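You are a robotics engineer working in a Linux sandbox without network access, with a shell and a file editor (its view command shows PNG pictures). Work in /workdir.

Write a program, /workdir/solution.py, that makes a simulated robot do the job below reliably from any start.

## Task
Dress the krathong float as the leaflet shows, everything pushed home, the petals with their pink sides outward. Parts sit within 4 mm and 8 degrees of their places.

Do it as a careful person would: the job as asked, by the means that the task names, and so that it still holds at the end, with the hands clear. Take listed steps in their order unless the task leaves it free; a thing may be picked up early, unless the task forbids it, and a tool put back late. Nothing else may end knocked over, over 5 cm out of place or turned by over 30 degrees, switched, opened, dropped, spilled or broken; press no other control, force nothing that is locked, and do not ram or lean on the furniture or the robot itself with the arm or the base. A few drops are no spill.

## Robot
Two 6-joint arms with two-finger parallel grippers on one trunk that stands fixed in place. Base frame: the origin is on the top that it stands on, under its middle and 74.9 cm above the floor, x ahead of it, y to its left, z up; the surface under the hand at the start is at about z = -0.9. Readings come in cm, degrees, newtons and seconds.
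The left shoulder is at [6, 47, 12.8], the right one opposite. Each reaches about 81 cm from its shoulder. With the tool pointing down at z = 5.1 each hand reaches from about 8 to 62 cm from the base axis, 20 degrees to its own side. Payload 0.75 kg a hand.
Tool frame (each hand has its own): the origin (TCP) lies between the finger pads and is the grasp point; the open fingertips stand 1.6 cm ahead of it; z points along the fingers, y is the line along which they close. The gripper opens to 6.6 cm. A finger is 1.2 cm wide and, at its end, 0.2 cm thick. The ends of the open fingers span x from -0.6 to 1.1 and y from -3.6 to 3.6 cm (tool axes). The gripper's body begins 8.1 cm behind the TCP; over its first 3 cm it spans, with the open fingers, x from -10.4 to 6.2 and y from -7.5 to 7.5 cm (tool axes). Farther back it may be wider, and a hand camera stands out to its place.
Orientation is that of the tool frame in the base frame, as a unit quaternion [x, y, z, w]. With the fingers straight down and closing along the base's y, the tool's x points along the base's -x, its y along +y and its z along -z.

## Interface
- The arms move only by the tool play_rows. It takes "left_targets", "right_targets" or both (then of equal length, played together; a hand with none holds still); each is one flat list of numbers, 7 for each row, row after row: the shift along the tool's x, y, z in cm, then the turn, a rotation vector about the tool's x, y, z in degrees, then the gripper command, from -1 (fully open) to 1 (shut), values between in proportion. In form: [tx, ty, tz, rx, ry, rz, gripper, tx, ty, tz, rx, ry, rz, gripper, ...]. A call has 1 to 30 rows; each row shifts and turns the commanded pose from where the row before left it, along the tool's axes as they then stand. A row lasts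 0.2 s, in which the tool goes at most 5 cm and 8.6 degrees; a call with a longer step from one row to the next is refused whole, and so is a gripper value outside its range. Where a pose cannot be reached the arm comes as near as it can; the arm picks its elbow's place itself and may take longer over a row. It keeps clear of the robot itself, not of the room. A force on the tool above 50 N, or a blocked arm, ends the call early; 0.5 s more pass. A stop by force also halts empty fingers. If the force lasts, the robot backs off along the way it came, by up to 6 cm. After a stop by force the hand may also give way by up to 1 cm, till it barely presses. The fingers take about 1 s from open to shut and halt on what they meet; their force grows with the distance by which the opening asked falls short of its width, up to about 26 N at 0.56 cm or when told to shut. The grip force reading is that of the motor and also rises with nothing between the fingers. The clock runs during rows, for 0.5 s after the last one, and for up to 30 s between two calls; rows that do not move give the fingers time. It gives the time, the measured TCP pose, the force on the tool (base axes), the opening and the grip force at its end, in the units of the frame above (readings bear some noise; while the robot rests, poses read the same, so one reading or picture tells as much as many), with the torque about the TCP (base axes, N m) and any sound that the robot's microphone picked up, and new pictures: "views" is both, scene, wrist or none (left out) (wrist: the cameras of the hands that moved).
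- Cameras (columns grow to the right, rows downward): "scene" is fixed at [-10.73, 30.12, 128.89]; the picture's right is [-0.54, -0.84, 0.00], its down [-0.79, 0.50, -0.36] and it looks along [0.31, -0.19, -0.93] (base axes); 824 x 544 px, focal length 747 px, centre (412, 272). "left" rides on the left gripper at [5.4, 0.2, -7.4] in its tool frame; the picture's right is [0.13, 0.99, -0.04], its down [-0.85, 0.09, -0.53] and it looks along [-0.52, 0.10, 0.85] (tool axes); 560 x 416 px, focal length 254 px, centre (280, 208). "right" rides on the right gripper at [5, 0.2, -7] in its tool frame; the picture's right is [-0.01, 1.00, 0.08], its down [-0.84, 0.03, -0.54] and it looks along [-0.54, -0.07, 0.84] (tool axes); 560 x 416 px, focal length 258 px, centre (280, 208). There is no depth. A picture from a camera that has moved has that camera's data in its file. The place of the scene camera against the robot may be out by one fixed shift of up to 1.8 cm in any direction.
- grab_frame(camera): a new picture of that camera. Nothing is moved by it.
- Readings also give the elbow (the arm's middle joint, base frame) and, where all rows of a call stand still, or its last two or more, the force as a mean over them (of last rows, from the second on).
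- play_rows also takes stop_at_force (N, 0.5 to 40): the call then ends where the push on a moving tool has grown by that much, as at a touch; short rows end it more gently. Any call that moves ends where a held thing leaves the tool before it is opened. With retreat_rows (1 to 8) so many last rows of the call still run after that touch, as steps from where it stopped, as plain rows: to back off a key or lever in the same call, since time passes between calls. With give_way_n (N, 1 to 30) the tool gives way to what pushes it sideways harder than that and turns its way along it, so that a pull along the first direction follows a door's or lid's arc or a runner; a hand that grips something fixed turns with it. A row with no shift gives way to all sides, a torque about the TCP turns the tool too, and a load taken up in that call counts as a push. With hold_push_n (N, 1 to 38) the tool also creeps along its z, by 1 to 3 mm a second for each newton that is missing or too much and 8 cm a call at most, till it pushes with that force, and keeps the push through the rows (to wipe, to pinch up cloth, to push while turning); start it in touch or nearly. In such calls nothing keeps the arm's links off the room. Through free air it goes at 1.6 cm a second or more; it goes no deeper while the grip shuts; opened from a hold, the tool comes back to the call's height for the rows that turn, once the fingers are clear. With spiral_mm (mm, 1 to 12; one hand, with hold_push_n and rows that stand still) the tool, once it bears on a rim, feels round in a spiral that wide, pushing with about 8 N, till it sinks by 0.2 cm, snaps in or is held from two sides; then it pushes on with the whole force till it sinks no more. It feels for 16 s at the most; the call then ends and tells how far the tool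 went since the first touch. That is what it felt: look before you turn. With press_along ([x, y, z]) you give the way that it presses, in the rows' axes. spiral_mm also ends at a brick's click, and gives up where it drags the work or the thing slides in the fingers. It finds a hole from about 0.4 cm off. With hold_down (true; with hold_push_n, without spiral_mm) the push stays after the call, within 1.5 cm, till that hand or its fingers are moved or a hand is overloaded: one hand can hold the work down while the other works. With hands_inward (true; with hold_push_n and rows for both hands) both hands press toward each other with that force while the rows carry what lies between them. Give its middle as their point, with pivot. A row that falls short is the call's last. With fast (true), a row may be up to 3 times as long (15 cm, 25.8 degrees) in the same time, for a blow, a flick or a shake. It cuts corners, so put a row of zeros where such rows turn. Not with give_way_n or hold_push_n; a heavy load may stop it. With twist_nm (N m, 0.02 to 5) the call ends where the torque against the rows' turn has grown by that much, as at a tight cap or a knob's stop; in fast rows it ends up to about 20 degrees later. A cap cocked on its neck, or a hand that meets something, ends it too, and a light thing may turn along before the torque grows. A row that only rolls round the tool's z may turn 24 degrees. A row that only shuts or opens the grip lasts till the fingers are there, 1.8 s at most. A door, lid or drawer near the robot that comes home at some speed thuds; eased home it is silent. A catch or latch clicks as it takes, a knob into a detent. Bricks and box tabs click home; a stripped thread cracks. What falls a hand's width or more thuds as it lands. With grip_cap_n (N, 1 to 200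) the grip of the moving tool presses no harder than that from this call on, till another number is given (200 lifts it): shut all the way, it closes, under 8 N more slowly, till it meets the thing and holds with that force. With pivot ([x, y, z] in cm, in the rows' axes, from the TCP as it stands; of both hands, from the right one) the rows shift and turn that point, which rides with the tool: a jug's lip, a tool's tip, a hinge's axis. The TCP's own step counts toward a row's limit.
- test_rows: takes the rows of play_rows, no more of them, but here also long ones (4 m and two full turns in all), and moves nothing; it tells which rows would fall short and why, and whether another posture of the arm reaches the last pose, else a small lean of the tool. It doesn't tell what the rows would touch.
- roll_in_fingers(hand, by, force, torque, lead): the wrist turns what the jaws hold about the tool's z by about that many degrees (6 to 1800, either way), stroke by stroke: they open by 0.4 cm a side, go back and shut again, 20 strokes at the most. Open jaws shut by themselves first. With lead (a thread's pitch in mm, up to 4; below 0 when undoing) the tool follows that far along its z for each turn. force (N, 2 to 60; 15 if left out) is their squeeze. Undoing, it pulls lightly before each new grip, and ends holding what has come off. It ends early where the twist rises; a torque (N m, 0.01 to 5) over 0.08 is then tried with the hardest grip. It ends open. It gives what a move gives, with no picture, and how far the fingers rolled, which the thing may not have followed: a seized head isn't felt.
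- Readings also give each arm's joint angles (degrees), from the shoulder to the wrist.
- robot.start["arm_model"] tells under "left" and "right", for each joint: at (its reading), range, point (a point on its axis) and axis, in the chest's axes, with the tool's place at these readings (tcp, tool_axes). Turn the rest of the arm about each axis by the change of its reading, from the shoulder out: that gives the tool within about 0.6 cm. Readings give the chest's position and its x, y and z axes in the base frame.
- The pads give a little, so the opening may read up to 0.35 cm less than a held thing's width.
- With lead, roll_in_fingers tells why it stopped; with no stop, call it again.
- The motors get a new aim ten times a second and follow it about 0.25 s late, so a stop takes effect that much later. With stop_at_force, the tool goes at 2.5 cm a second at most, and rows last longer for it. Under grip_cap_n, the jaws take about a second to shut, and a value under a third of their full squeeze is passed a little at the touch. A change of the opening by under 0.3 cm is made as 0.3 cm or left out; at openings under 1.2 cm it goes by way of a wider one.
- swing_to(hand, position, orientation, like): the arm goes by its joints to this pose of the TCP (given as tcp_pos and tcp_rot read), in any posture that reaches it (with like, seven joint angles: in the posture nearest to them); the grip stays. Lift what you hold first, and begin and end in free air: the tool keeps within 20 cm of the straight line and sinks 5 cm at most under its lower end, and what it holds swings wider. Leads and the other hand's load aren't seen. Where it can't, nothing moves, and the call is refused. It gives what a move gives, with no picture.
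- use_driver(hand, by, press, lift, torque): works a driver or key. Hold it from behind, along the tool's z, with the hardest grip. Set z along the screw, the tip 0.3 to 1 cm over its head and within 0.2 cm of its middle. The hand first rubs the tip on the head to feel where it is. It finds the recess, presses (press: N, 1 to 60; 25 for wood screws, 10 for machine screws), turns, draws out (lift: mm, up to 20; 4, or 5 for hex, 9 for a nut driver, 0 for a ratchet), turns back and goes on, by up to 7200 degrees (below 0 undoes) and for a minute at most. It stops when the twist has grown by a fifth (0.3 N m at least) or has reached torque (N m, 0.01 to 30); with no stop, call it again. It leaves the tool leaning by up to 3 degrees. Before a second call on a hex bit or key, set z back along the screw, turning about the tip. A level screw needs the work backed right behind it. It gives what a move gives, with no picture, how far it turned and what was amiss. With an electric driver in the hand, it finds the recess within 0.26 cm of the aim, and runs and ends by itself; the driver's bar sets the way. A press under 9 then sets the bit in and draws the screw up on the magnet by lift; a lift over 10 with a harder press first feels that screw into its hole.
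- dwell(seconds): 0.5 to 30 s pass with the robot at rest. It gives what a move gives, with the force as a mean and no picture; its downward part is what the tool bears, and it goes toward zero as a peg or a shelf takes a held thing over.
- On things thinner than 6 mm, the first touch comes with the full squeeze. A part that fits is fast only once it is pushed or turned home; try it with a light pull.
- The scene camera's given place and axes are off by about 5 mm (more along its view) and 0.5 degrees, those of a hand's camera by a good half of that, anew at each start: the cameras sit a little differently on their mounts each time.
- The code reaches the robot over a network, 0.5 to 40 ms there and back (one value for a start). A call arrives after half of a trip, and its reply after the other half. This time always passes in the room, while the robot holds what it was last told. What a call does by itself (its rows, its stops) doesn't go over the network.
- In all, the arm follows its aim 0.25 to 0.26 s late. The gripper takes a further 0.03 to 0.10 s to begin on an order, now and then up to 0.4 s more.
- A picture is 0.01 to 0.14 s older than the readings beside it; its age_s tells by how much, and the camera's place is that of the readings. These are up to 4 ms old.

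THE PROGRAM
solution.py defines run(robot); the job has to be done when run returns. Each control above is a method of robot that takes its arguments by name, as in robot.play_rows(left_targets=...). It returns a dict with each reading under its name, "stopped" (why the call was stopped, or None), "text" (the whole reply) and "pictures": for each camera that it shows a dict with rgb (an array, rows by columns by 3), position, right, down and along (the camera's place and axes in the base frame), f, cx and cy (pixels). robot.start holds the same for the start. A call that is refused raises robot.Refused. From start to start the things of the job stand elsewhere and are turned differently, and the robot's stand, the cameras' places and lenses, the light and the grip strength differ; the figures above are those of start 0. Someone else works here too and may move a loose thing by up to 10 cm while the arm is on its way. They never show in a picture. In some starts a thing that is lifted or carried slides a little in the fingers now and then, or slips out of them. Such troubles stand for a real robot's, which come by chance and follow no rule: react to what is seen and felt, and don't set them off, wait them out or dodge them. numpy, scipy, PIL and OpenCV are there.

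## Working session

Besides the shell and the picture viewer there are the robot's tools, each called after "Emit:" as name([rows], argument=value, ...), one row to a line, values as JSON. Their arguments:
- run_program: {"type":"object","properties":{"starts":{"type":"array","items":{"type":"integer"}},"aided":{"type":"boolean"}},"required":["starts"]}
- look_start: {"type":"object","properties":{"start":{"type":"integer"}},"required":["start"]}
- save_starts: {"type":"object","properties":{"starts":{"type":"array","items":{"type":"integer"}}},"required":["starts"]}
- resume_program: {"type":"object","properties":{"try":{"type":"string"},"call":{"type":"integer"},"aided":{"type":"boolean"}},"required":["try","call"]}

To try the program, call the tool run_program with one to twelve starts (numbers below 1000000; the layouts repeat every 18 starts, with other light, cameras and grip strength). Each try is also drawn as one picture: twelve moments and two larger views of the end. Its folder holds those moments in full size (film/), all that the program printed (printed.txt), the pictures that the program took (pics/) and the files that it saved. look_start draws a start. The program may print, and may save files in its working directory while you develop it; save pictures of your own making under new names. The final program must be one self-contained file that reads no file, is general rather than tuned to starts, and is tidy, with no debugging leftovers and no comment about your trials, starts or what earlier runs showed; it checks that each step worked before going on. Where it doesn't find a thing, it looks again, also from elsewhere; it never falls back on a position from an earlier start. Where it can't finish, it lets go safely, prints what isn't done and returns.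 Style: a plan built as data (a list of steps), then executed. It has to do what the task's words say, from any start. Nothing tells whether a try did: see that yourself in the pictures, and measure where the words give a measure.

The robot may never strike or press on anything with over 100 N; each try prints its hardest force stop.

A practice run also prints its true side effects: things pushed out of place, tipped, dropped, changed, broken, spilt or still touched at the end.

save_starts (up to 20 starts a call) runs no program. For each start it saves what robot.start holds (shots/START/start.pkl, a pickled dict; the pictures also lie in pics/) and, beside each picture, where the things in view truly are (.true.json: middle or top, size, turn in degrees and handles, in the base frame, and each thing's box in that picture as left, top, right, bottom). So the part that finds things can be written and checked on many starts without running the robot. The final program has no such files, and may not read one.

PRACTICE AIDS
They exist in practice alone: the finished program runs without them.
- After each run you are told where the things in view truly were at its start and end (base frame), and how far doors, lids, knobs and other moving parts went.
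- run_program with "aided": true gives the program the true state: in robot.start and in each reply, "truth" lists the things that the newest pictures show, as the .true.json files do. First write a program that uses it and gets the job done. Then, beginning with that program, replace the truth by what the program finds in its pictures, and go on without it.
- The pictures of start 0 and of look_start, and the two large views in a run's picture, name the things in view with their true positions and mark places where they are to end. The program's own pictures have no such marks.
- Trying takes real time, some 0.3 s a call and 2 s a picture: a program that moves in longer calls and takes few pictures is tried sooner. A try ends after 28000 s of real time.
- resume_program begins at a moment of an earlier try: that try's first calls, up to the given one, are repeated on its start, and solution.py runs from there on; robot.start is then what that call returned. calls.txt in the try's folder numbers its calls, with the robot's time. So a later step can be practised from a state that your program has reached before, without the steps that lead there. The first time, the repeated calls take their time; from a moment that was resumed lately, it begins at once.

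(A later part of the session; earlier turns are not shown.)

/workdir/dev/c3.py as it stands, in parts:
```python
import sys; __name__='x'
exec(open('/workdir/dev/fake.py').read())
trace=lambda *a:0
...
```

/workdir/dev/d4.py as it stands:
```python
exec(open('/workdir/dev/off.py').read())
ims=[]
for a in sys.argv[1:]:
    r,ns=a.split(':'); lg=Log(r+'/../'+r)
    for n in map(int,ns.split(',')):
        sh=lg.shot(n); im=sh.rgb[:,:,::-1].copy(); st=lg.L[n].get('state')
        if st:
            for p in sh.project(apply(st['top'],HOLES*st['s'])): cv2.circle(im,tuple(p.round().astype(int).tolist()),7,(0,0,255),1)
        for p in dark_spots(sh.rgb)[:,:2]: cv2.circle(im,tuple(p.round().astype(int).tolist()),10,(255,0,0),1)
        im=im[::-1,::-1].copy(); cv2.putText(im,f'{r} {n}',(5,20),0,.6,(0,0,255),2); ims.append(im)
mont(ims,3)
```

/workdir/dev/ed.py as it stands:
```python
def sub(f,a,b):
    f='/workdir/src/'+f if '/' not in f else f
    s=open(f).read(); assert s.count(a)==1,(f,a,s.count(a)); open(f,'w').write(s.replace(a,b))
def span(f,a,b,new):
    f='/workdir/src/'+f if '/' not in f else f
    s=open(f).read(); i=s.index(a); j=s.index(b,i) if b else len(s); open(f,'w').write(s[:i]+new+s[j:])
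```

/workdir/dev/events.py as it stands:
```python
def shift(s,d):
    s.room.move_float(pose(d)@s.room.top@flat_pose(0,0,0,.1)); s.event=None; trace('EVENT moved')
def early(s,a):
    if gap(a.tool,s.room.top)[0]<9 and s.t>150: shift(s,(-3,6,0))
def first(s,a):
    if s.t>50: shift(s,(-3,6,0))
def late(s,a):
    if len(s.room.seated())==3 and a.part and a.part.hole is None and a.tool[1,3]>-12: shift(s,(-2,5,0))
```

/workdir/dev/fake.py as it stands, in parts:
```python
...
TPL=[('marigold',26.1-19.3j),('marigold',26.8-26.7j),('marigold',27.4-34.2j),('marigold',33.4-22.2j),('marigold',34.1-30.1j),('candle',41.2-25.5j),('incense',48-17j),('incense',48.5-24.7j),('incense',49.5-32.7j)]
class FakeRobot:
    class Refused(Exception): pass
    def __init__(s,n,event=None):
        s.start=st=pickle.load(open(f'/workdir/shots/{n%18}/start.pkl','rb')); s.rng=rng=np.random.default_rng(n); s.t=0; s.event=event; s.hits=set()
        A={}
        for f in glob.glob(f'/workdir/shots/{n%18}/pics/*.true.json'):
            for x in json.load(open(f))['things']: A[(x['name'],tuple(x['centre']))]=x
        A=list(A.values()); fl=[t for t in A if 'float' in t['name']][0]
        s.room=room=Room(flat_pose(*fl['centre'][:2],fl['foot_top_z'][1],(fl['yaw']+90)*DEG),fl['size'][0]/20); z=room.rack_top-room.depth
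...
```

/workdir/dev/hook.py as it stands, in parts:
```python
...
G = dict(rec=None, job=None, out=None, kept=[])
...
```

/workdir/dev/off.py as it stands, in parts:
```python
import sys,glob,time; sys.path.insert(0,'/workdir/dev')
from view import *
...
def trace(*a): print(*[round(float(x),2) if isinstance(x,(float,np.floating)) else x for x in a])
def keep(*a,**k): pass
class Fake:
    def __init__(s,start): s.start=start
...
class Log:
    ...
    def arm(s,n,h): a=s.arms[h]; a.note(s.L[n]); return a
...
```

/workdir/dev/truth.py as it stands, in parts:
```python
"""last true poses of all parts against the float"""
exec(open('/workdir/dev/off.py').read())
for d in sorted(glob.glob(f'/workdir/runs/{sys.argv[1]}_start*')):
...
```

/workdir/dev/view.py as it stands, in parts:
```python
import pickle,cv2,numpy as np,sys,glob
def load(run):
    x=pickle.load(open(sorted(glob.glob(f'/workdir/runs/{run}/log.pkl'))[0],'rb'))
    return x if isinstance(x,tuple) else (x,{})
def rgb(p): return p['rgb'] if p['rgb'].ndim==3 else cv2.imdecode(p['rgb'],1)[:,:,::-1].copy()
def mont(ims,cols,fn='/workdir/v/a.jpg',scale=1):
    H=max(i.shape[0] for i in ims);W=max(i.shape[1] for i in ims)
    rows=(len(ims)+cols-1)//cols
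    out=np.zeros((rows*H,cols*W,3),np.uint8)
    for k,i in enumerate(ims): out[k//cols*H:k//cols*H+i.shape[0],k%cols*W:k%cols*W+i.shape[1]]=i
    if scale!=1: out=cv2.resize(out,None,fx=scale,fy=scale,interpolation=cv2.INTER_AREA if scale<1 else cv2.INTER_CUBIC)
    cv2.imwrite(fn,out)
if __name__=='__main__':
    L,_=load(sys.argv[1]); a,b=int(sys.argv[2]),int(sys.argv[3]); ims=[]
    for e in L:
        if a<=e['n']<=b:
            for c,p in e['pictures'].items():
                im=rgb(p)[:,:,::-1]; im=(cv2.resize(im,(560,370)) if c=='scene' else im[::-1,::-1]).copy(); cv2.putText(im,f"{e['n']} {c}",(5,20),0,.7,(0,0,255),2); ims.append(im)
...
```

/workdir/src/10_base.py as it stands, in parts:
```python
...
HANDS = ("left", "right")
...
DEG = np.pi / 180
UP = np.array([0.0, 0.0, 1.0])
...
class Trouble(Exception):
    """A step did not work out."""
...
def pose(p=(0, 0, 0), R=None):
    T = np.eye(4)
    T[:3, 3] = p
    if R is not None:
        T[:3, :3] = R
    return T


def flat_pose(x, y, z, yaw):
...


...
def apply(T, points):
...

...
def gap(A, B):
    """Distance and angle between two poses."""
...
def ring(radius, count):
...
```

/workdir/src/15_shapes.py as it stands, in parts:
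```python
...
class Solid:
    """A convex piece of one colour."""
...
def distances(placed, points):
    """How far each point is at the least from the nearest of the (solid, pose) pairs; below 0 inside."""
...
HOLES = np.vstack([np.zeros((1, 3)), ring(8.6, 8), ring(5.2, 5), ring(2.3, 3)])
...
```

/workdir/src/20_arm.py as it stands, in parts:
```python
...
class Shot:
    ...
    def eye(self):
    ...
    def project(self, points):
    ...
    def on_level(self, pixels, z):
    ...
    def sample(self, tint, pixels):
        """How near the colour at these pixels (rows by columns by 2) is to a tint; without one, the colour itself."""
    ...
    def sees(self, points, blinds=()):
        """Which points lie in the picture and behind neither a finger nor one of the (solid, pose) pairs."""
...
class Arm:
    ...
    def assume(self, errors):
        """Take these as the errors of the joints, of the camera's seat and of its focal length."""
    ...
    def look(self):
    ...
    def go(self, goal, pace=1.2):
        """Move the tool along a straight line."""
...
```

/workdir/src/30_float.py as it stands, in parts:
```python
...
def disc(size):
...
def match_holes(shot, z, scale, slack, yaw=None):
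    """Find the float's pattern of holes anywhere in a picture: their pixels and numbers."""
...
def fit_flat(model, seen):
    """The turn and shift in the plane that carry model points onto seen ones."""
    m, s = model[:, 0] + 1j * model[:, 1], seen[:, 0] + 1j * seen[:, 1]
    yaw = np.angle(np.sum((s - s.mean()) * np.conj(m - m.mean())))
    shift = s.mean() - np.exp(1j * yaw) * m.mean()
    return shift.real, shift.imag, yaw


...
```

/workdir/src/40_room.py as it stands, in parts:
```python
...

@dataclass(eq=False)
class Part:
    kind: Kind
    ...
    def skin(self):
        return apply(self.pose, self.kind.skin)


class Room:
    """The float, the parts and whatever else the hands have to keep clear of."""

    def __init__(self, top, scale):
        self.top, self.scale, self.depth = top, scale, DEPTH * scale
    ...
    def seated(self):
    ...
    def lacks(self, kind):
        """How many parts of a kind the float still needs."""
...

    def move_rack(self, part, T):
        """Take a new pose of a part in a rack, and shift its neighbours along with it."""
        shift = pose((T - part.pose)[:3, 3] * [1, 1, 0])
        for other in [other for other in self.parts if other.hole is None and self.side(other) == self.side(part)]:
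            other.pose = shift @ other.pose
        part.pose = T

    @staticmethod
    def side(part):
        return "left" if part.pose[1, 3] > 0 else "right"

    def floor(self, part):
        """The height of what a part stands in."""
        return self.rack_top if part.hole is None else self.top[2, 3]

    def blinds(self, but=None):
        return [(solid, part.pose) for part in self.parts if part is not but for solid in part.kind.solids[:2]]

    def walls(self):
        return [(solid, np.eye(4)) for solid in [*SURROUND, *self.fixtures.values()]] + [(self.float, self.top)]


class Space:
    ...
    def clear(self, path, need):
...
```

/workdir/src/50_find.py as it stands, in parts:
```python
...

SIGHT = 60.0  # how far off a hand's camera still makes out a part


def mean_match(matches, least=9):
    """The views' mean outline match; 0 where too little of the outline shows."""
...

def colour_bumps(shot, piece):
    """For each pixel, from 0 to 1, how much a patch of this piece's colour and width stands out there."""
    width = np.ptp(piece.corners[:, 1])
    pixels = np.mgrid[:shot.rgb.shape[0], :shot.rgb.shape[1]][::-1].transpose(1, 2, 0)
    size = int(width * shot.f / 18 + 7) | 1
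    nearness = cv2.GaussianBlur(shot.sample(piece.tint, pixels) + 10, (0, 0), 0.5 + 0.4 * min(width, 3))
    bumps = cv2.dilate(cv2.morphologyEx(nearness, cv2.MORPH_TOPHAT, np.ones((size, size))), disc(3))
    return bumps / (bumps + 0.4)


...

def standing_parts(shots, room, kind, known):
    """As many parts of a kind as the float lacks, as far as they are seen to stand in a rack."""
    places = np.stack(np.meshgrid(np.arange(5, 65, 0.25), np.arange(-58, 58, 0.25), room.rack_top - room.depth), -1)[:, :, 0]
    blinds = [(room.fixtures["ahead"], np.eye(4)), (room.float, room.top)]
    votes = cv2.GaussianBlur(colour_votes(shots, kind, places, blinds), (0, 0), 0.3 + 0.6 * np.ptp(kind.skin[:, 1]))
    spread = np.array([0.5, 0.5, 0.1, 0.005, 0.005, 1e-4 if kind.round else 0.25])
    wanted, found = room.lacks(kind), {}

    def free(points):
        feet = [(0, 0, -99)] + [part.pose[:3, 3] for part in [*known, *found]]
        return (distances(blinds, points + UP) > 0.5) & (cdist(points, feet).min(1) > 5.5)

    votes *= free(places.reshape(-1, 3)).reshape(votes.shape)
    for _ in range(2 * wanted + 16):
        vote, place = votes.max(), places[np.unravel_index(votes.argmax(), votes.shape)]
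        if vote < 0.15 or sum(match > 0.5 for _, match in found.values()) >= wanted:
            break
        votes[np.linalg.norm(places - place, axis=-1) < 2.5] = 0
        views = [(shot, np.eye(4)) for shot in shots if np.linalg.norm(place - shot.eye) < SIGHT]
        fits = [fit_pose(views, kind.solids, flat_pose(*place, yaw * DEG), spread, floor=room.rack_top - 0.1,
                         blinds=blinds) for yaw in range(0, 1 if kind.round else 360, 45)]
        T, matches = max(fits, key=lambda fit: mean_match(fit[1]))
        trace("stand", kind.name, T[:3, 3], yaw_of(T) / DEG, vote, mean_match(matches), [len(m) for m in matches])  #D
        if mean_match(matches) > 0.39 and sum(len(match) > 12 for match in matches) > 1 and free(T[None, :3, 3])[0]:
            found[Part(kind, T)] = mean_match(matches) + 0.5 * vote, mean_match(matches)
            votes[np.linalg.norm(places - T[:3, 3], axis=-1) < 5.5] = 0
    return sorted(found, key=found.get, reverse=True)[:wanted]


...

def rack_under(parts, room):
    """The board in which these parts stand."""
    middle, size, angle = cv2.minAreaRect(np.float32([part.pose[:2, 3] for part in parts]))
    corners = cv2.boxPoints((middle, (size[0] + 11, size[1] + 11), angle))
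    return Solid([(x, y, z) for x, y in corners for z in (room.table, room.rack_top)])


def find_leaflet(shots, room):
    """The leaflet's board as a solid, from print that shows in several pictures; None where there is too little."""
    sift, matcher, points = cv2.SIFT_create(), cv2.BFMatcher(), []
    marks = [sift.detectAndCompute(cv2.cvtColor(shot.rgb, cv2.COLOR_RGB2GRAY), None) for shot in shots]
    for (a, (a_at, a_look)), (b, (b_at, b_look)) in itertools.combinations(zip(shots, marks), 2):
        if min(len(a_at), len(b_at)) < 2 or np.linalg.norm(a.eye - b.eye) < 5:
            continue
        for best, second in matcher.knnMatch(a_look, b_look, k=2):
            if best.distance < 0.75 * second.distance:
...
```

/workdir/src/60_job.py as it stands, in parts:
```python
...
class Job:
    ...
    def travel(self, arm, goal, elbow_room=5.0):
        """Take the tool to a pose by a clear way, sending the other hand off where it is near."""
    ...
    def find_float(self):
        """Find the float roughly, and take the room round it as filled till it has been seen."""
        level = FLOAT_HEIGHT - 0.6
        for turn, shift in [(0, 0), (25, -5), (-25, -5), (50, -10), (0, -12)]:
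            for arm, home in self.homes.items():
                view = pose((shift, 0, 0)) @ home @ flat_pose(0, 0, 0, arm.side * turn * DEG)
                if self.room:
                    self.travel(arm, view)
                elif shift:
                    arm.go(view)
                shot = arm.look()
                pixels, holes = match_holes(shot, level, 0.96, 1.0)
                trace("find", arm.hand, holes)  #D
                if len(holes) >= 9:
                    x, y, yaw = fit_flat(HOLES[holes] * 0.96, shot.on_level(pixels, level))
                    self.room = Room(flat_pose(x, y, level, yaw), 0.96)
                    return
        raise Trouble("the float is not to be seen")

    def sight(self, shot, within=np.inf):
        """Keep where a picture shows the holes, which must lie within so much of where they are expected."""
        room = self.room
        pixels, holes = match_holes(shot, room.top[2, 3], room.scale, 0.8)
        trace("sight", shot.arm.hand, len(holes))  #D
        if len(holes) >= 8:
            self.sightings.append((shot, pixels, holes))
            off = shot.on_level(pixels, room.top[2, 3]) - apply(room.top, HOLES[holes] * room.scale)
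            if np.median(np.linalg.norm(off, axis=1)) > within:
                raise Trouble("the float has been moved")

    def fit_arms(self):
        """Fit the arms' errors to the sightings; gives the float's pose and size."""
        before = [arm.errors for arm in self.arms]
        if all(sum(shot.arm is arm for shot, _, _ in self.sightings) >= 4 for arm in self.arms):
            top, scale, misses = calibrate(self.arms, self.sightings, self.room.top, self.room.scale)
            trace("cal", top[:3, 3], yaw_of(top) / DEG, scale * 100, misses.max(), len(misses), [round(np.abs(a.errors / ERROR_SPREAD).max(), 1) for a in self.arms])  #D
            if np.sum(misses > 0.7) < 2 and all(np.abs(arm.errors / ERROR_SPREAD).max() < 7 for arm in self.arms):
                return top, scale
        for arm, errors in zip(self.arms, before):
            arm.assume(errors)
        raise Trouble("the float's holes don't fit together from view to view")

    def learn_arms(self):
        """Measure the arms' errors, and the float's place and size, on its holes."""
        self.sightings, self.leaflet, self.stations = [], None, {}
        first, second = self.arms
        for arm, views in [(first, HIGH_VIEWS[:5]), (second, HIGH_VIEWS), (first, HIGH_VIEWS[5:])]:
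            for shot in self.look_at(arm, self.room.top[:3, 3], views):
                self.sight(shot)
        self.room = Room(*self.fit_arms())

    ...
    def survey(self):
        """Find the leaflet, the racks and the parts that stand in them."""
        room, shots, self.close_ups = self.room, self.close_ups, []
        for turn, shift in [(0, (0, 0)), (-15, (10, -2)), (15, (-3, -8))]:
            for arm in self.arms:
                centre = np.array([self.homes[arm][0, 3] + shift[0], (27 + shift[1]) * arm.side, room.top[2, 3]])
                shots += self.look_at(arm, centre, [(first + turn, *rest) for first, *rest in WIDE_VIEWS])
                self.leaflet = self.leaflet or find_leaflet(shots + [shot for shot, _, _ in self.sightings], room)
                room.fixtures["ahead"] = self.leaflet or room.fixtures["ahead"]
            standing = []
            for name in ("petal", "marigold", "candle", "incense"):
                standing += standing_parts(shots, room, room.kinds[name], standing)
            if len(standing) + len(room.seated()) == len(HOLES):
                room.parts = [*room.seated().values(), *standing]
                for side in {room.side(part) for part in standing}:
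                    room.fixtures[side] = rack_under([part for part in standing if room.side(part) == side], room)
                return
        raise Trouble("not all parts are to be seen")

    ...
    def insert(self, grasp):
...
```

View /workdir/v/a.jpg

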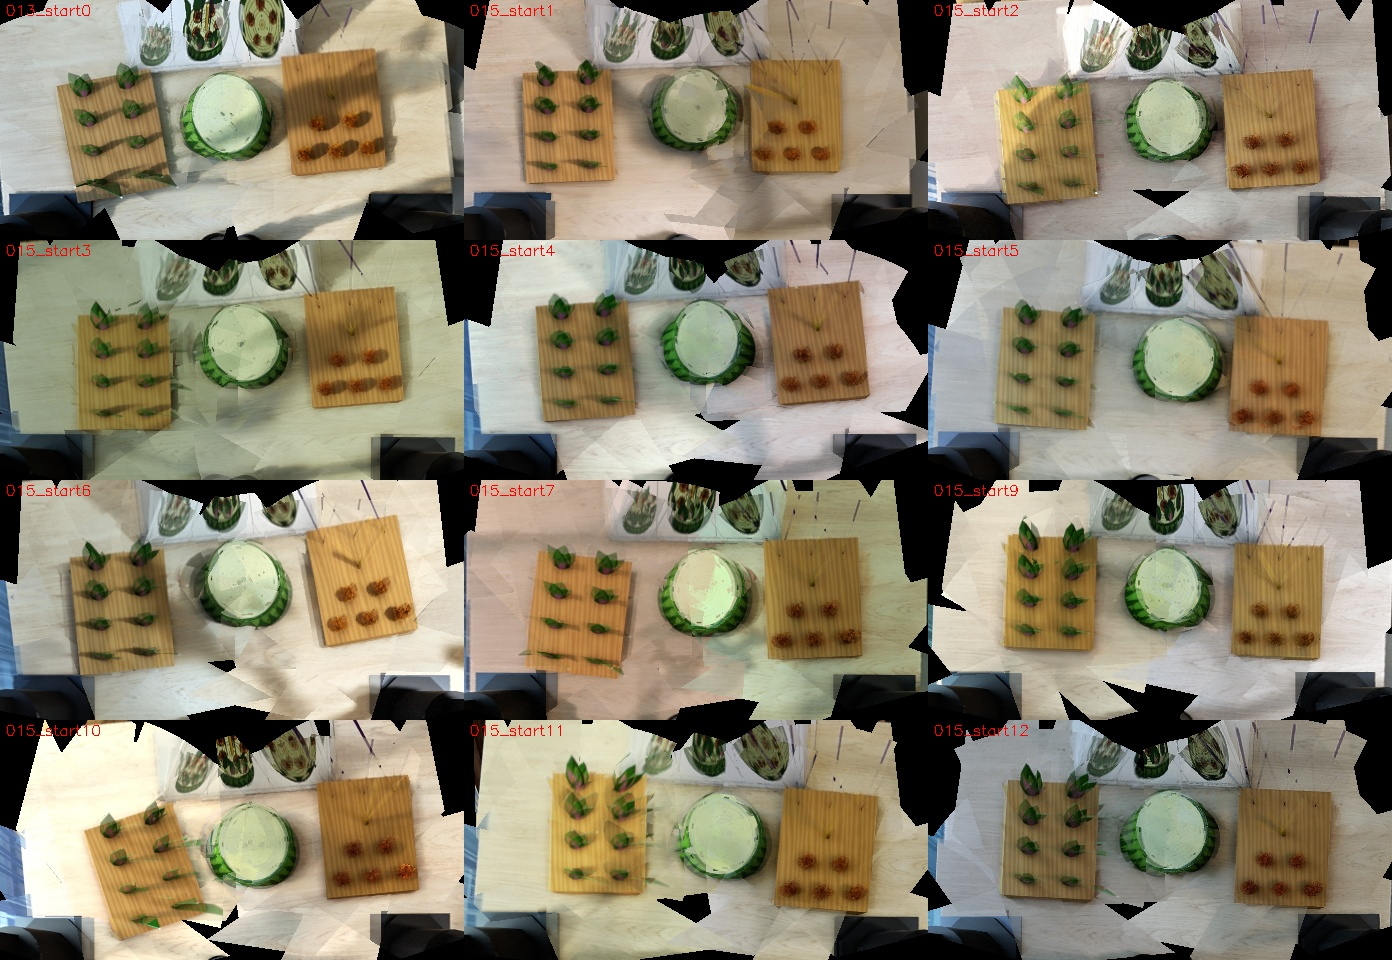

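```bash
cd /workdir && python - <<'E'
import sys; sys.path.insert(0,'/workdir/dev')
from ed import *
span('50_find.py','def colour_bumps','def colour_bumps','''def grid(z):
    """Places all over the bench on one level, GRAIN apart: rows along y, columns along x."""
    return np.stack(np.meshgrid(np.arange(2, 68, GRAIN), np.arange(-58, 58, GRAIN), z), -1)[:, :, 0]


def find_racks(shots, room):
    """The wooden racks as solids, by the side on which they stand."""
    places, blinds = grid(room.rack_top), room.screens()
    sums, counts = np.zeros((2, *places.shape[:2]))
    for shot in shots:
        seen = np.linalg.norm(places - shot.eye, axis=-1) < SIGHT
        seen[seen] = shot.sees(places[seen], blinds)
        if seen.sum() * GRAIN ** 2 > 1200:
            r, _, b = cv2.split(shot.sample(None, shot.project(places)))
            warmth = np.log(r / b)
            sums += seen * (warmth > np.percentile(warmth[seen], 40) + 0.3)
            counts += seen
    wood = cv2.morphologyEx((sums > 0.5 * counts + 0.4).astype(np.uint8), cv2.MORPH_OPEN, disc(5))
    racks = {}
    for outline in sorted(cv2.findContours(wood, cv2.RETR_EXTERNAL, cv2.CHAIN_APPROX_SIMPLE)[0], key=cv2.contourArea):
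        if cv2.contourArea(outline) * GRAIN ** 2 > 150:
            corners = cv2.boxPoints(cv2.minAreaRect(outline)) * GRAIN + places[0, 0, :2]
            rack = Solid([(x, y, z) for x, y in corners for z in (room.table, room.rack_top)])
            racks[side_of(rack.middle)] = rack
            trace("rack", rack.middle, np.array(cv2.minAreaRect(outline)[1]) * GRAIN / room.scale, cv2.contourArea(outline) * GRAIN ** 2)  #D
    G["wood"] = wood, sums / (counts + 1e-9)  #D
    return racks


''')
sub('50_find.py','''SIGHT = 60.0  # how far off a hand's camera still makes out a part
''','''SIGHT = 60.0  # how far off a hand's camera still makes out a part
GRAIN = 0.25  # how finely the bench is searched
''')
sub('40_room.py','''    @staticmethod
    def side(part):
        return "left" if part.pose[1, 3] > 0 else "right"

''','')
sub('40_room.py','self.side(other) == self.side(part)','other.side == part.side')
sub('40_room.py','''@dataclass(eq=False)
class Part:''','''def side_of(point):
    return "left" if point[1] > 0 else "right"


@dataclass(eq=False)
class Part:''')
sub('40_room.py','''        return apply(self.pose, self.kind.skin)

''','''        return apply(self.pose, self.kind.skin)

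    @property
    def side(self):
        return side_of(self.pose[:3, 3])

''')
sub('40_room.py','''    def walls(self):''','''    def screens(self):
        """What may hide the bench: the leaflet, the float and what is on it."""
        dressing = [(solid, part.pose) for part in self.seated().values() for solid in part.kind.solids[:2]]
        return [(self.fixtures["ahead"], np.eye(4)), (self.float, self.top), *dressing]

    def walls(self):''')
sub('/workdir/dev/off.py','def keep(','G={}\ndef keep(')
E
cat > dev/f1.py <<'E'
exec(open('/workdir/dev/off.py').read())
ims=[]
for run in ['013_start0']+['015_start%d'%i for i in (1,2,3,4,5,6,7,9,10,11,12)]:
    lg=Log(run); L=lg.L
    ns=[e['n'] for e in L if e.get('state',{}).get('step')=='survey'][:8]; st=L[ns[0]]['state']
    for h in HANDS: lg.arms[h].assume(st['errors'][h])
    room=Room(st['top'],st['s']); shots=[lg.shot(n) for n in ns]; t_=trace; trace=lambda *a:0
    room.fixtures['ahead']=find_leaflet(shots,room); trace=t_
    R=find_racks(shots,room); w,f=G['wood']
    im=np.dstack([f*255,f*255,w*255]).astype(np.uint8)
    for r in R.values(): cv2.polylines(im,[((r.corners[::2,:2]-grid(0)[0,0,:2])/GRAIN).astype(np.int32)],True,(0,255,0))
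    im=im.transpose(1,0,2)[::-1,::-1].copy(); cv2.putText(im,run,(5,15),0,.5,(0,0,255),1); ims.append(im)
mont(ims,3,scale=.8)
E
python dev/f1.py
```

```text
rack [30.87 29.25  0.34] [29.96 24.3 ] 614.59
rack [ 36.89 -24.01   0.34] [30.88 27.37] 701.84
rack [34.17 31.64  0.95] [32.28 24.19] 606.22
rack [ 35.7  -24.19   0.95] [30.66 25.93] 620.81
rack [29.2  27.68  0.91] [30.62 24.38] 615.72
rack [ 32.43 -27.64   0.91] [30.15 24.89] 640.88
rack [31.86 26.6   0.53] [25.26 30.45] 638.25
rack [ 37.97 -30.37   0.53] [30.48 25.02] 652.53
rack [34.6  27.51  0.31] [30.14 24.11] 622.94
rack [ 38.92 -30.83   0.31] [30.7  23.85] 651.53
rack [32.58 28.43  1.02] [24.08 29.86] 617.28
rack [ 30.89 -29.27   1.02] [26.33 30.13] 661.59
rack [31.9  26.95  1.17] [29.83 24.84] 627.41
rack [ 39.55 -31.88   1.17] [30.18 25.21] 679.22
rack [31.27 29.06  0.81] [24.28 30.19] 673.97
rack [ 35.16 -29.89   0.81] [30.27 25.08] 688.53
rack [37.72 27.08  1.03] [24.81 32.6 ] 597.03
rack [ 34.45 -29.45   1.03] [24.   31.04] 605.72
rack [26.91 21.75  1.28] [29.99 24.76] 645.34
rack [ 35.65 -34.09   1.28] [30.73 24.24] 666.97
rack [37.75 23.88  0.51] [24.64 34.04] 680.44
rack [ 32.34 -31.82   0.51] [27.17 30.54] 703.34
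rack [35.9  26.56  1.04] [24.99 33.65] 644.19
rack [ 32.95 -31.     1.04] [24.88 30.38] 655.56
```

View /workdir/v/a.jpg

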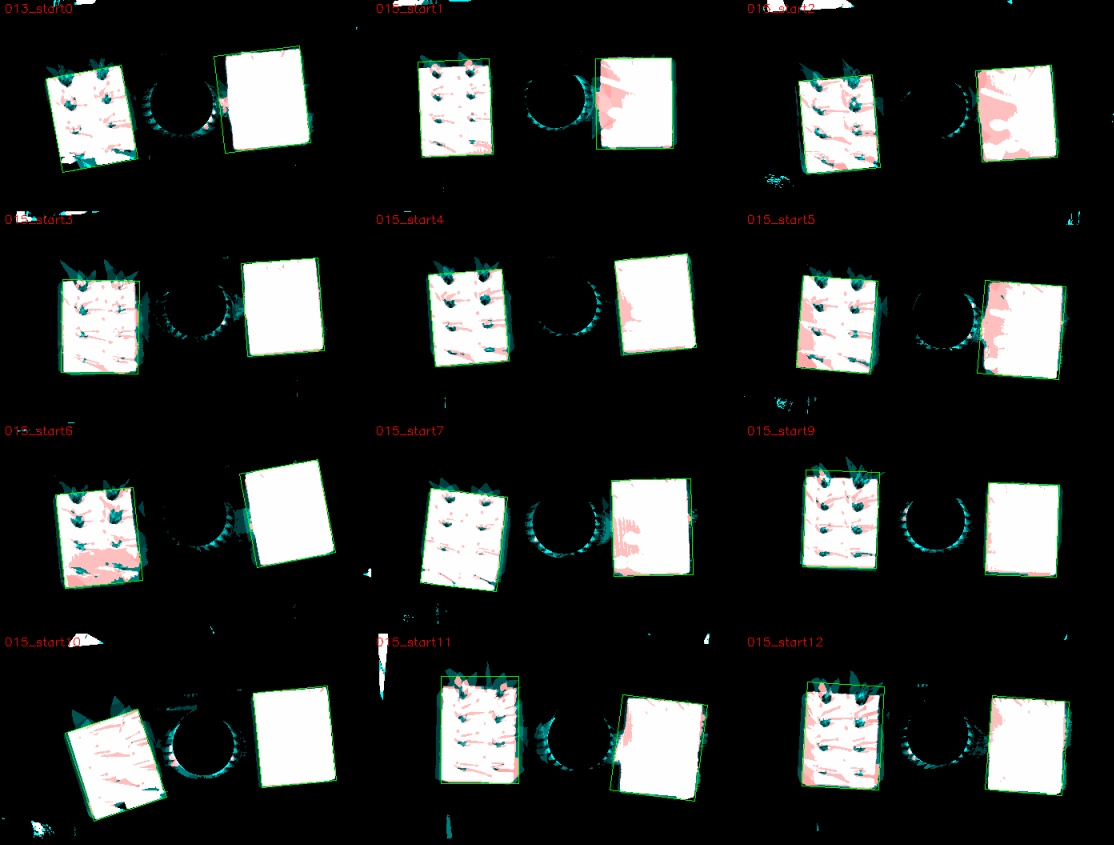

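```bash
cd /workdir && python - <<'E'
import sys; sys.path.insert(0,'/workdir/dev')
from ed import *
sub('50_find.py','''            r, _, b = cv2.split(shot.sample(None, shot.project(places)))
            warmth = np.log(r / b)
            sums += seen * (warmth > np.percentile(warmth[seen], 40) + 0.3)
''','''            r, g, b = cv2.split(np.log(shot.sample(None, shot.project(places))))
            warmth = 2 * r - g - b
            sums += seen * (warmth > np.percentile(warmth[seen], 45) + 0.4)
''')
sub('50_find.py','(sums > 0.5 * counts + 0.4)','(sums > 0.4 * counts + 0.5)')
sub('50_find.py','''    places = np.stack(np.meshgrid(np.arange(5, 65, 0.25), np.arange(-58, 58, 0.25), room.rack_top - room.depth), -1)[:, :, 0]
    blinds = [(room.fixtures["ahead"], np.eye(4)), (room.float, room.top)]
''','''    places, blinds = grid(room.rack_top - room.depth), room.screens()
''')
sub('50_find.py','def standing_parts(shots, room, kind, known):','def standing_parts(shots, room, racks, kind, known):')
sub('50_find.py','''        return (distances(blinds, points + UP) > 0.5) & (cdist(points, feet).min(1) > 5.5)
''','''        on_rack = [distances([(rack, np.eye(4)) for rack in racks], points + aside) < 0 for aside in ring(1.5, 6)]
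        return np.all(on_rack, axis=0) & (cdist(points, feet).min(1) > 5.5)
''')
sub('50_find.py','> 0.39 and','> 0.3 and')
sub('50_find.py','range(2 * wanted + 16)','range(2 * wanted + 6)')
span('50_find.py','def rack_under','def find_leaflet','')
sub('/workdir/dev/fake.py','class FakeRobot:','''def rack_under(parts, room):
    middle, size, angle = cv2.minAreaRect(np.float32([part.pose[:2, 3] for part in parts]))
    corners = cv2.boxPoints((middle, (size[0] + 9, size[1] + 9), angle))
    return Solid([(x, y, z) for x, y in corners for z in (room.table, room.rack_top)])
class FakeRobot:''')
E
cat > dev/d1.py <<'E'
exec(open('/workdir/dev/off.py').read())
for run in sys.argv[1:]:
    run,_,k=run.partition(':'); k=int(k or 0)
    lg=Log(run); L=lg.L; out='== '+run
    ns=[e['n'] for e in L if e.get('state',{}).get('step')=='survey' and e['n']>=k][:8]; st=L[ns[0]]['state']
    for h in HANDS: lg.arms[h].assume(st['errors'][h])
    room=Room(st['top'],st['s']); shots=[lg.shot(n) for n in ns]; T=[]; trace=lambda *a:T.append(a)
    room.parts=[Part(room.kinds[k],P,h) for k,P,h in st['parts'] if h is not None]
    room.fixtures['ahead']=find_leaflet(shots,room); standing=[]; racks=find_racks(shots,room); out+=' '+' '.join(str(t[2].round(1)) for t in T[1:])
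    tr=[x for n in ns for x in L[n].get('truth',[])]
    for name in ("petal", "marigold", "candle", "incense"):
        T.clear(); t0=time.time(); f=standing_parts(shots, room, racks.values(), room.kinds[name], standing); standing+=f
        ok=lambda p:any(name in x['name'] and np.hypot(*(x['centre']-p)[:2])<1.2 for x in tr)
        out+='\n %s %d/%d ok%d '%(name[0],len(f),room.lacks(room.kinds[name]),sum(ok(p.pose[:3,3]) for p in f))+' '.join('%s%d/%d'%('' if ok(t[2]) else '!',t[4]*100,t[5]*100) for t in T)+' %ds'%(time.time()-t0)
    print(out,flush=True)
E
export OMP_NUM_THREADS=1 OPENBLAS_NUM_THREADS=1
python dev/d1.py 013_start0 015_start{1,2,3,4,4:790,5} > /tmp/a1 & python dev/d1.py 015_start{6,7,9,10,11,12} > /tmp/a2; wait; cat /tmp/a1 /tmp/a2
```

```text
== 013_start0 [29.9 24.3] [30.9 25.7]
 p 7/8 ok7 70/66 68/66 65/61 !64/19 !64/18 63/63 !59/16 !58/17 56/58 !55/28 !54/19 54/59 !53/26 !52/28 !51/21 !51/22 !50/28 !50/20 !50/19 50/53 50/43 !49/19 10s
 m 5/5 ok5 !73/16 !69/16 67/49 67/54 !65/23 64/45 63/45 63/44 !62/18 !61/17 !59/35 !54/16 !53/16 !53/15 !47/16 !47/28 0s
 c 1/1 ok1 61/44 !29/22 !28/22 !26/28 !23/25 !21/17 !21/22 !20/19 1s
 i 3/3 ok1 !58/56 !50/57 40/54 1s
== 015_start1 [30.1 24.1] [30.7 25.9]
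 p 8/8 ok8 72/66 71/66 70/61 67/62 !64/16 !60/15 !59/16 58/61 57/59 52/61 !52/15 50/56 49/59 6s
 m 5/5 ok5 !75/25 70/53 68/46 68/48 68/46 68/44 !65/15 !59/22 !55/16 !53/24 !52/17 !52/18 !49/20 !49/13 !43/14 !43/19 1s
 c 1/1 ok1 68/43 !30/29 !27/20 !22/16 !22/19 !20/29 !19/17 !19/16 1s
 i 3/3 ok3 42/57 40/62 40/59 1s
== 015_start2 [30.1 24.7] [30.4 25.2]
 p 8/8 ok8 !68/20 68/62 66/62 !63/20 62/59 !61/19 59/59 56/53 56/56 56/57 !56/20 !55/28 55/57 7s
 m 5/5 ok5 !72/24 71/62 71/58 71/63 70/58 69/51 0s
 c 1/1 ok1 58/46 !25/35 !23/34 !20/38 !19/22 !19/19 !18/15 !18/21 1s
 i 3/3 ok2 !67/74 67/74 62/72 1s
== 015_start3 [24.9 30.1] [30.5 24.6]
 p 8/8 ok8 70/60 68/61 68/57 67/57 !65/17 !62/19 59/56 !59/19 56/55 !54/17 51/61 !50/21 50/60 50/54 49/53 49/52 8s
 m 5/5 ok5 !76/19 !72/15 !70/16 68/51 68/46 67/53 67/49 67/45 !66/19 !62/18 !59/15 !53/25 !52/17 !51/23 !50/14 !50/14 0s
 c 1/1 ok1 60/48 !24/18 !21/21 !20/16 !19/27 !19/12 !19/15 !18/26 1s
 i 3/3 ok2 !50/61 48/64 41/58 1s
== 015_start4 [30.2 24.1] [30.7 23.8]
 p 8/8 ok8 74/62 74/63 72/59 70/58 !65/15 62/55 !61/15 59/55 58/54 55/53 !54/15 !54/26 53/55 7s
 m 5/5 ok5 !82/23 !79/15 !77/16 !76/16 70/56 69/49 !69/21 68/46 68/47 68/50 !67/16 !63/17 !60/23 !56/13 !56/18 !56/15 1s
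 c 1/1 ok1 68/49 !22/23 !20/31 19/49 !19/13 !18/25 !17/26 !16/11 1s
 i 3/3 ok1 54/62 !52/66 !44/64 1s
== 015_start4 [30.1 24.1] [30.6 24.2]
 p 1/1 ok1 53/53 2s
 m 0/0 ok0  0s
 c 1/1 ok1 68/48 !22/28 !20/28 !20/31 !16/14 !16/28 !16/25 2s
 i 3/3 ok1 54/64 !49/65 !47/67 3s
== 015_start5 [24.  29.7] [25.8 30.1]
 p 8/8 ok8 69/61 69/63 !68/16 67/57 65/59 !61/14 !59/17 58/53 56/57 !55/16 54/53 !52/13 !51/35 !51/19 50/53 !50/23 50/50 9s
 m 5/5 ok5 !76/18 72/55 71/52 !71/13 71/46 71/47 69/47 !63/19 !63/15 !57/15 !52/9 !51/19 !48/16 !47/14 !46/11 !43/8 1s
 c 1/1 ok1 69/45 !23/33 !22/18 !19/21 !18/22 !18/14 !17/16 !16/15 1s
 i 3/3 ok1 40/50 !40/59 !37/54 1s
== 015_start6 [29.8 25.1] [30.1 25.3]
 p 8/8 ok8 69/60 68/62 65/59 64/57 !62/17 !61/18 !56/18 54/57 54/55 52/55 !51/18 50/53 50/56 49/57 !49/17 48/55 9s
 m 5/5 ok5 !75/24 !72/17 !70/24 68/49 67/49 67/48 !66/16 66/47 !66/14 !66/15 64/44 !63/23 !61/17 !60/12 !58/17 !56/17 1s
 c 1/1 ok1 53/44 !20/21 !18/16 !18/18 !18/11 !17/25 !17/15 !16/15 1s
 i 3/3 ok1 !40/60 37/53 !32/49 !16/17 1s
== 015_start7 [24.3 29.8] [30.1 25.1]
 p 7/8 ok7 !71/15 70/67 68/63 66/60 !66/13 !64/15 63/60 !58/14 !56/14 56/57 !56/15 !52/26 !52/15 52/58 51/56 !50/13 48/53 !48/25 48/59 !47/17 !47/21 !46/25 12s
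 m 5/5 ok5 !76/20 !72/13 71/56 71/57 70/48 70/52 67/49 !65/20 !62/20 !56/20 !55/15 !54/17 !52/18 !52/15 !50/12 !49/14 1s
 c 1/1 ok1 69/48 !44/24 !35/27 !22/23 !20/16 !20/23 !19/25 !19/29 1s
 i 3/3 ok2 55/67 !54/64 48/62 1s
== 015_start9 [24.7 30.2] [24.  30.8]
 p 8/8 ok8 77/62 75/64 75/57 73/60 68/56 64/56 62/56 !59/15 56/52 !54/14 52/51 6s
 m 5/5 ok5 !79/25 !78/10 !78/23 !74/19 65/50 !65/25 !65/20 64/43 64/48 63/50 62/47 !62/11 !60/19 !56/27 !55/23 !53/11 1s
 c 1/1 ok1 49/37 !23/18 !21/18 !20/15 !20/32 !20/29 !19/14 !18/24 1s
 i 3/3 ok1 57/57 !52/57 !52/61 1s
== 015_start10 [30.  24.8] [30.7 24.3]
 p 8/8 ok8 !72/15 !69/16 !66/16 62/58 62/61 61/57 60/61 59/53 !58/16 !58/14 56/62 56/55 56/63 7s
 m 5/5 ok5 !74/27 !73/16 !72/21 71/47 70/45 70/51 70/55 69/44 !68/16 !64/17 !63/30 !60/15 !55/12 !52/12 !48/13 !47/19 1s
 c 1/1 ok1 64/45 !24/37 !20/22 !18/16 !17/14 !17/13 !16/15 16/45 1s
 i 3/3 ok2 54/67 54/65 !52/70 1s
== 015_start11 [24.6 30.7] [25.4 30.5]
 p 8/8 ok8 75/55 72/54 71/55 !70/16 68/54 66/53 65/54 !65/14 63/54 !62/14 59/53 59/53 59/53 !58/16 !58/14 57/51 !54/17 !54/25 53/51 10s
 m 5/5 ok5 !77/25 !76/17 !74/12 72/55 71/55 69/45 !69/27 69/47 68/46 !68/11 !64/12 !62/17 !61/26 !61/17 !60/18 !56/26 0s
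 c 1/1 ok1 68/45 !30/32 !28/19 !25/38 !23/17 !22/26 !22/20 !22/14 1s
 i 3/3 ok1 !61/60 !53/56 51/59 1s
== 015_start12 [25.1 30.7] [25.1 30.4]
 p 7/8 ok7 75/66 75/63 75/64 73/64 !73/17 !71/16 65/62 !65/16 !64/16 64/59 !64/17 63/60 !62/23 !60/24 !59/20 !59/22 !58/24 !57/15 57/56 !57/24 !56/23 !56/23 12s
 m 5/5 ok5 !79/14 !77/13 !76/14 72/48 72/56 71/54 71/50 71/48 !70/20 !70/11 !70/13 !69/13 !68/14 !67/26 !65/20 !62/13 1s
 c 1/1 ok1 69/53 1s
 i 3/3 ok1 !69/76 !69/74 66/75 1s
```

```bash
cd /workdir && python - <<'E'
import sys; sys.path.insert(0,'/workdir/dev')
from ed import *
sub('50_find.py','''    bumps = cv2.dilate(cv2.morphologyEx(nearness, cv2.MORPH_TOPHAT, np.ones((size, size))), disc(3))
''','''    ground = np.maximum(cv2.morphologyEx(nearness, cv2.MORPH_OPEN, np.ones((size, size))), np.median(nearness) - 0.1)
    bumps = cv2.dilate(np.maximum(nearness - ground, 0), disc(3))
''')
sub('50_find.py','range(2 * wanted + 6)','range(4 * wanted + 6)')
sub('/workdir/dev/d1.py',"ok=lambda p:any(","ok=lambda p:name=='incense' or any(")
E
export OMP_NUM_THREADS=1 OPENBLAS_NUM_THREADS=1
python dev/d1.py 013_start0 015_start{3,9} > /tmp/a1 & python dev/d1.py 015_start{7,12,6} > /tmp/a2; wait; cat /tmp/a1 /tmp/a2 | cut -c1-170
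```

```text
== 013_start0 [29.9 24.3] [30.9 25.7]
 p 8/8 ok8 65/66 65/67 55/60 53/63 46/58 45/59 45/53 44/60 4s
 m 5/5 ok5 67/49 67/54 64/45 63/45 63/44 !61/17 !60/18 !60/24 !58/18 !56/17 !55/24 !53/15 !49/16 !48/15 !48/15 !46/17 !45/23 !45/28 !44/28 !43/16 !41/11 !40/28 !40/14 !40
 c 1/1 ok1 61/44 !26/28 !23/25 !21/22 !20/19 !19/23 !17/30 !17/23 !17/27 !16/13 1s
 i 3/3 ok3 58/56 50/57 37/54 1s
== 015_start3 [24.9 30.1] [30.5 24.6]
 p 8/8 ok8 66/62 65/60 58/57 56/57 48/56 46/55 42/53 39/52 4s
 m 5/5 ok5 68/51 68/46 67/53 67/49 67/45 !60/20 !60/19 !59/15 !59/16 !51/18 !50/19 !47/14 !46/15 !46/17 !46/23 !46/24 !44/12 !44/24 !43/10 !43/23 !36/24 !36/16 !35/24 !35
 c 1/1 ok1 60/48 !24/18 !20/21 !20/16 !19/27 !19/12 !19/15 !18/26 !18/14 !18/17 1s
 i 3/3 ok3 50/61 48/64 40/58 1s
== 015_start9 [24.7 30.2] [24.  30.8]
 p 8/8 ok8 74/62 70/64 67/57 66/60 57/56 55/57 46/52 45/51 4s
 m 5/5 ok5 65/50 64/43 64/48 63/50 !63/10 62/47 !62/25 !58/20 !55/19 !53/11 !52/25 !49/11 !43/18 !40/22 !40/20 !38/27 !32/25 !32/21 !32/20 !30/25 !28/20 !27/18 !26/18 !26
 c 1/1 ok1 49/37 !23/18 !20/15 !20/18 !19/14 !19/29 !19/32 !18/11 !18/24 !17/13 1s
 i 3/3 ok3 57/57 52/61 51/57 1s
== 015_start7 [24.3 29.8] [30.1 25.1]
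 p 8/8 ok8 66/67 64/63 52/63 51/60 39/57 39/59 38/56 !38/26 38/58 4s
 m 5/5 ok5 71/56 71/57 70/48 70/52 67/49 !62/24 !61/19 !57/20 !56/21 !53/20 !51/17 !50/15 !50/24 !48/11 !48/18 !46/15 !46/16 !45/18 !44/22 !44/12 !44/22 !42/13 !42/12 !41
 c 1/1 ok1 69/48 !21/23 !20/16 !19/25 !19/12 !19/17 !19/29 !18/7 !18/23 !18/13 1s
 i 3/3 ok3 55/67 54/64 48/62 1s
== 015_start12 [25.1 30.7] [25.1 30.4]
 p 8/8 ok8 72/63 72/66 65/64 63/64 55/60 54/60 !51/20 47/56 46/56 5s
 m 5/5 ok5 72/48 72/56 71/54 71/50 71/48 !61/11 !61/20 !60/15 !58/18 !51/20 !49/18 !48/15 !48/22 !45/16 !44/24 !43/13 !42/14 !41/13 !40/12 !39/23 !38/26 !37/13 !36/26 !34
 c 1/1 ok1 69/53 1s
 i 3/3 ok3 69/76 69/74 65/75 1s
== 015_start6 [29.8 25.1] [30.1 25.3]
 p 8/8 ok8 65/60 64/62 57/56 55/59 47/57 46/55 46/53 41/55 5s
 m 5/5 ok5 68/49 67/49 67/48 66/47 64/44 !59/24 !59/16 !59/17 !58/16 !57/15 !54/17 !51/23 !50/17 !50/17 !50/18 !46/13 !46/12 !45/17 !44/12 !44/23 !44/13 !42/13 !41/17 !41
 c 1/1 ok1 53/44 !20/21 !18/16 !18/18 !18/11 !17/25 !17/15 !16/15 !16/17 !15/19 1s
 i 3/3 ok3 40/60 37/53 32/49 1s
```

```bash
cd /workdir && python - <<'E'
import sys; sys.path.insert(0,'/workdir/dev')
from ed import *
span('50_find.py','''        if vote < 0.15 or sum(''','''        votes[np.linalg.norm(places - place''','''        if vote < 0.2 or sum(score > 0.7 for score in found.values()) >= wanted:
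            break
''')
span('50_find.py','''        if mean_match(matches) > 0.3 and''','''            votes[np.linalg.norm(places - T''','''        score = mean_match(matches) + 0.5 * min(vote, 0.5)
        if score > 0.55 and sum(len(match) > 12 for match in matches) > 1 and free(T[None, :3, 3])[0]:
            found[Part(kind, T)] = score
''')
sub('50_find.py','score > 0.7 for','score > 0.66 for')
span('60_job.py','''            standing = []
            for name in ("petal"''','''        raise Trouble("not all parts''','''            racks, standing = find_racks(shots, room), []
            for name in ("petal", "marigold", "candle", "incense") if racks else ():
                standing += standing_parts(shots, room, racks.values(), room.kinds[name], standing)
            if len(standing) + len(room.seated()) == len(HOLES):
                room.parts = [*room.seated().values(), *standing]
                room.fixtures.update(racks)
                return
''')
sub('50_find.py','''    G["wood"] = wood, sums / (counts + 1e-9)  #D
''','')
E
grep -n "find\|TROUBLE" runs/015_start8/trace.txt | head -20; python dev/d4.py 015_start8:$(grep " find " runs/015_start8/trace.txt | head -6 | awk '{printf "%s%s",(NR>1?",":""),$1}')
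```

```text
2:2 1 STEP find_float
3:3 2 find left [ 0  3  4  5  6  7 11 12]
4:4 3 find right [ 3  4  5  6  7  8 11 12]
5:6 6 find left [0 1 8]
6:8 9 find right [0 4 5]
7:10 12 find left [ 0  4  5 10 11 12 13]
8:12 15 find right [ 0  5  6 10 11 12]
9:14 19 find left [ 7 11 12]
10:16 24 find right [ 9 10]
11:18 27 find left [2 9]
12:20 30 find right [ 9 10]
13:20 30 TROUBLE the float is not to be seen
15:22 32 STEP find_float
16:23 33 find left [2 9]
17:24 34 find right [ 9 10]
18:26 37 find left [ 8 11 12]
19:28 41 find right [0 1 2]
20:30 44 find left [ 0  4 11 12 13 15]
21:32 48 find right [ 0  2  5  6 10 11 12]
22:34 52 find left [ 7 11 12]
```

View /workdir/v/a.jpg

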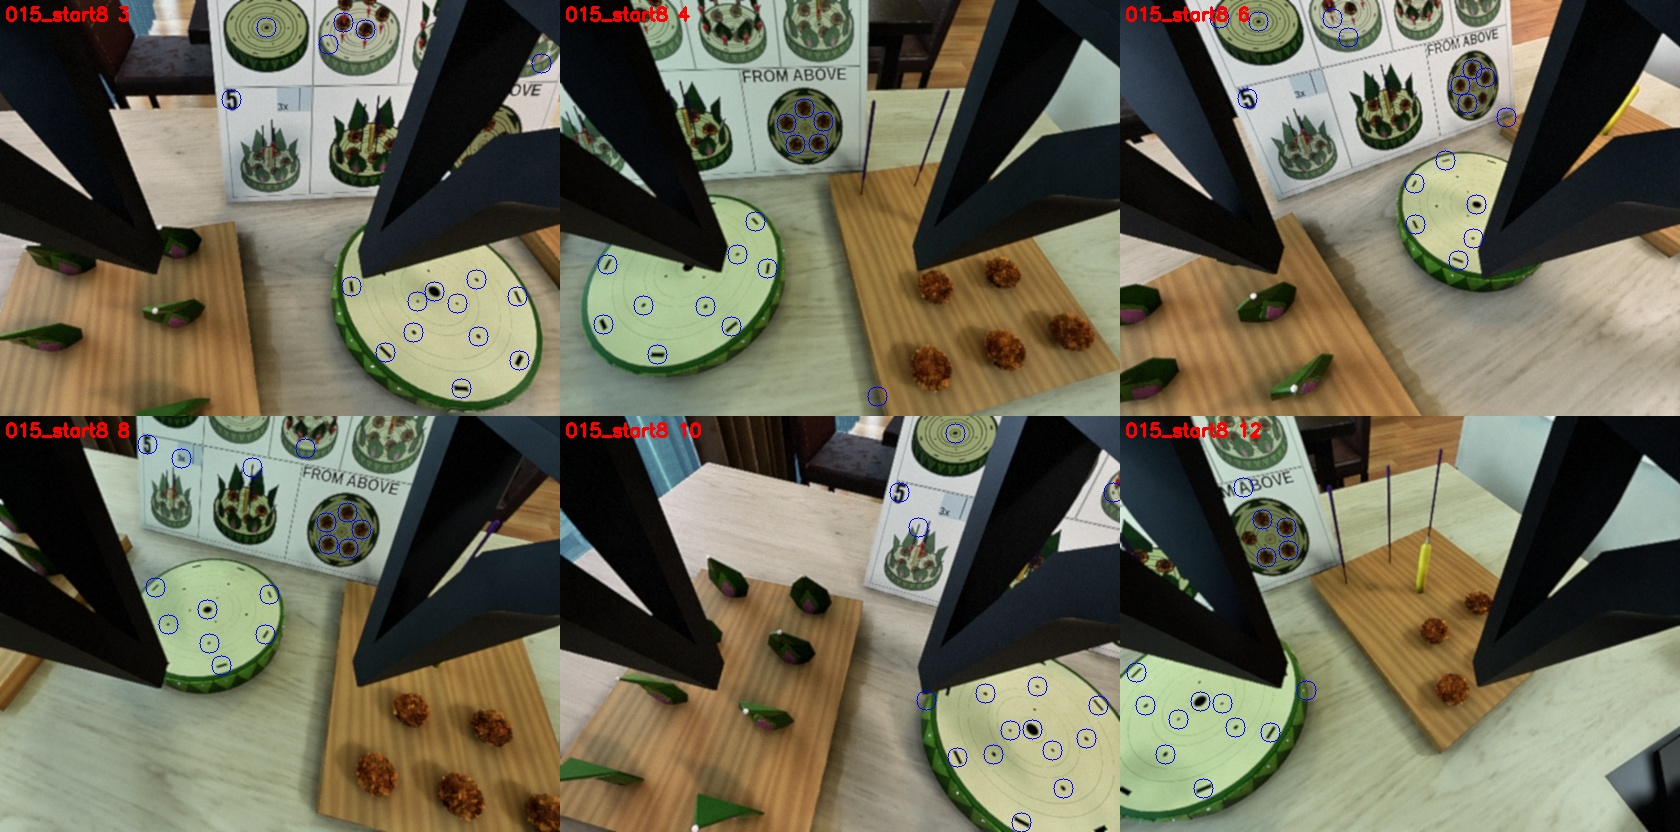

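```bash
cd /workdir && python - <<'E'
import sys; sys.path.insert(0,'/workdir/dev')
from ed import *
span('60_job.py','''        for turn, shift in [(0, 0), (25, -5)''','''        raise Trouble("the float is not to be seen")''','''        for (turn, shift), arm in itertools.product([(0, 0), (30, 4), (45, 0), (0, -6), (30, -10), (-25, 2)], self.arms):
            view = pose((shift, 0, 0)) @ self.homes[arm] @ flat_pose(0, 0, 0, arm.side * turn * DEG)
            if self.room:
                self.travel(arm, view)
            else:
                arm.partner.go(self.homes[arm.partner])
                arm.go(view)
            shot = arm.look()
            pixels, holes = match_holes(shot, level, 0.96, 1.0)
            trace("find", arm.hand, holes)  #D
            if len(holes) >= 7:
                self.room = Room(fit_flat(HOLES[holes] * 0.96, shot.on_level(pixels, level)), 0.96)
                return
''')
sub('30_float.py','''    """The turn and shift in the plane that carry model points onto seen ones."""''','''    """The level pose that carries model points onto seen ones."""''')
sub('30_float.py','return shift.real, shift.imag, yaw','return flat_pose(shift.real, shift.imag, seen[0, 2], yaw)')
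sub('60_job.py','''                self.sight(shot)
        self.room = Room(*self.fit_arms())''','''                self.room.top = self.sight(shot)
        self.room = Room(*self.fit_arms())''')
span('60_job.py','    def sight(self','    def fit_arms','''    def sight(self, shot, within=np.inf):
        """Keep where a picture shows the holes; gives the float's pose by them, which must be as expected."""
        room = self.room
        pixels, holes = match_holes(shot, room.top[2, 3], room.scale, 0.8)
        trace("sight", shot.arm.hand, len(holes))  #D
        if len(holes) < 8:
            return room.top
        self.sightings.append((shot, pixels, holes))
        top = fit_flat(HOLES[holes] * room.scale, shot.on_level(pixels, room.top[2, 3]))
        if gap(top, room.top)[0] > within:
            raise Trouble("the float has been moved")
        return top

''')
E
grep -E "TROUBLE" runs/015_start3/trace.txt; python dev/d4.py 015_start3:$(grep "not where it was" runs/015_start3/trace.txt | head -3 | awk '{printf "%s%s",(NR>1?",":""),$1}')
```

```text
104 288 TROUBLE there is no way to set every marigold
775 1286 TROUBLE the float is not where it was
793 1336 TROUBLE the float is not where it was
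811 1387 TROUBLE the float is not where it was
```

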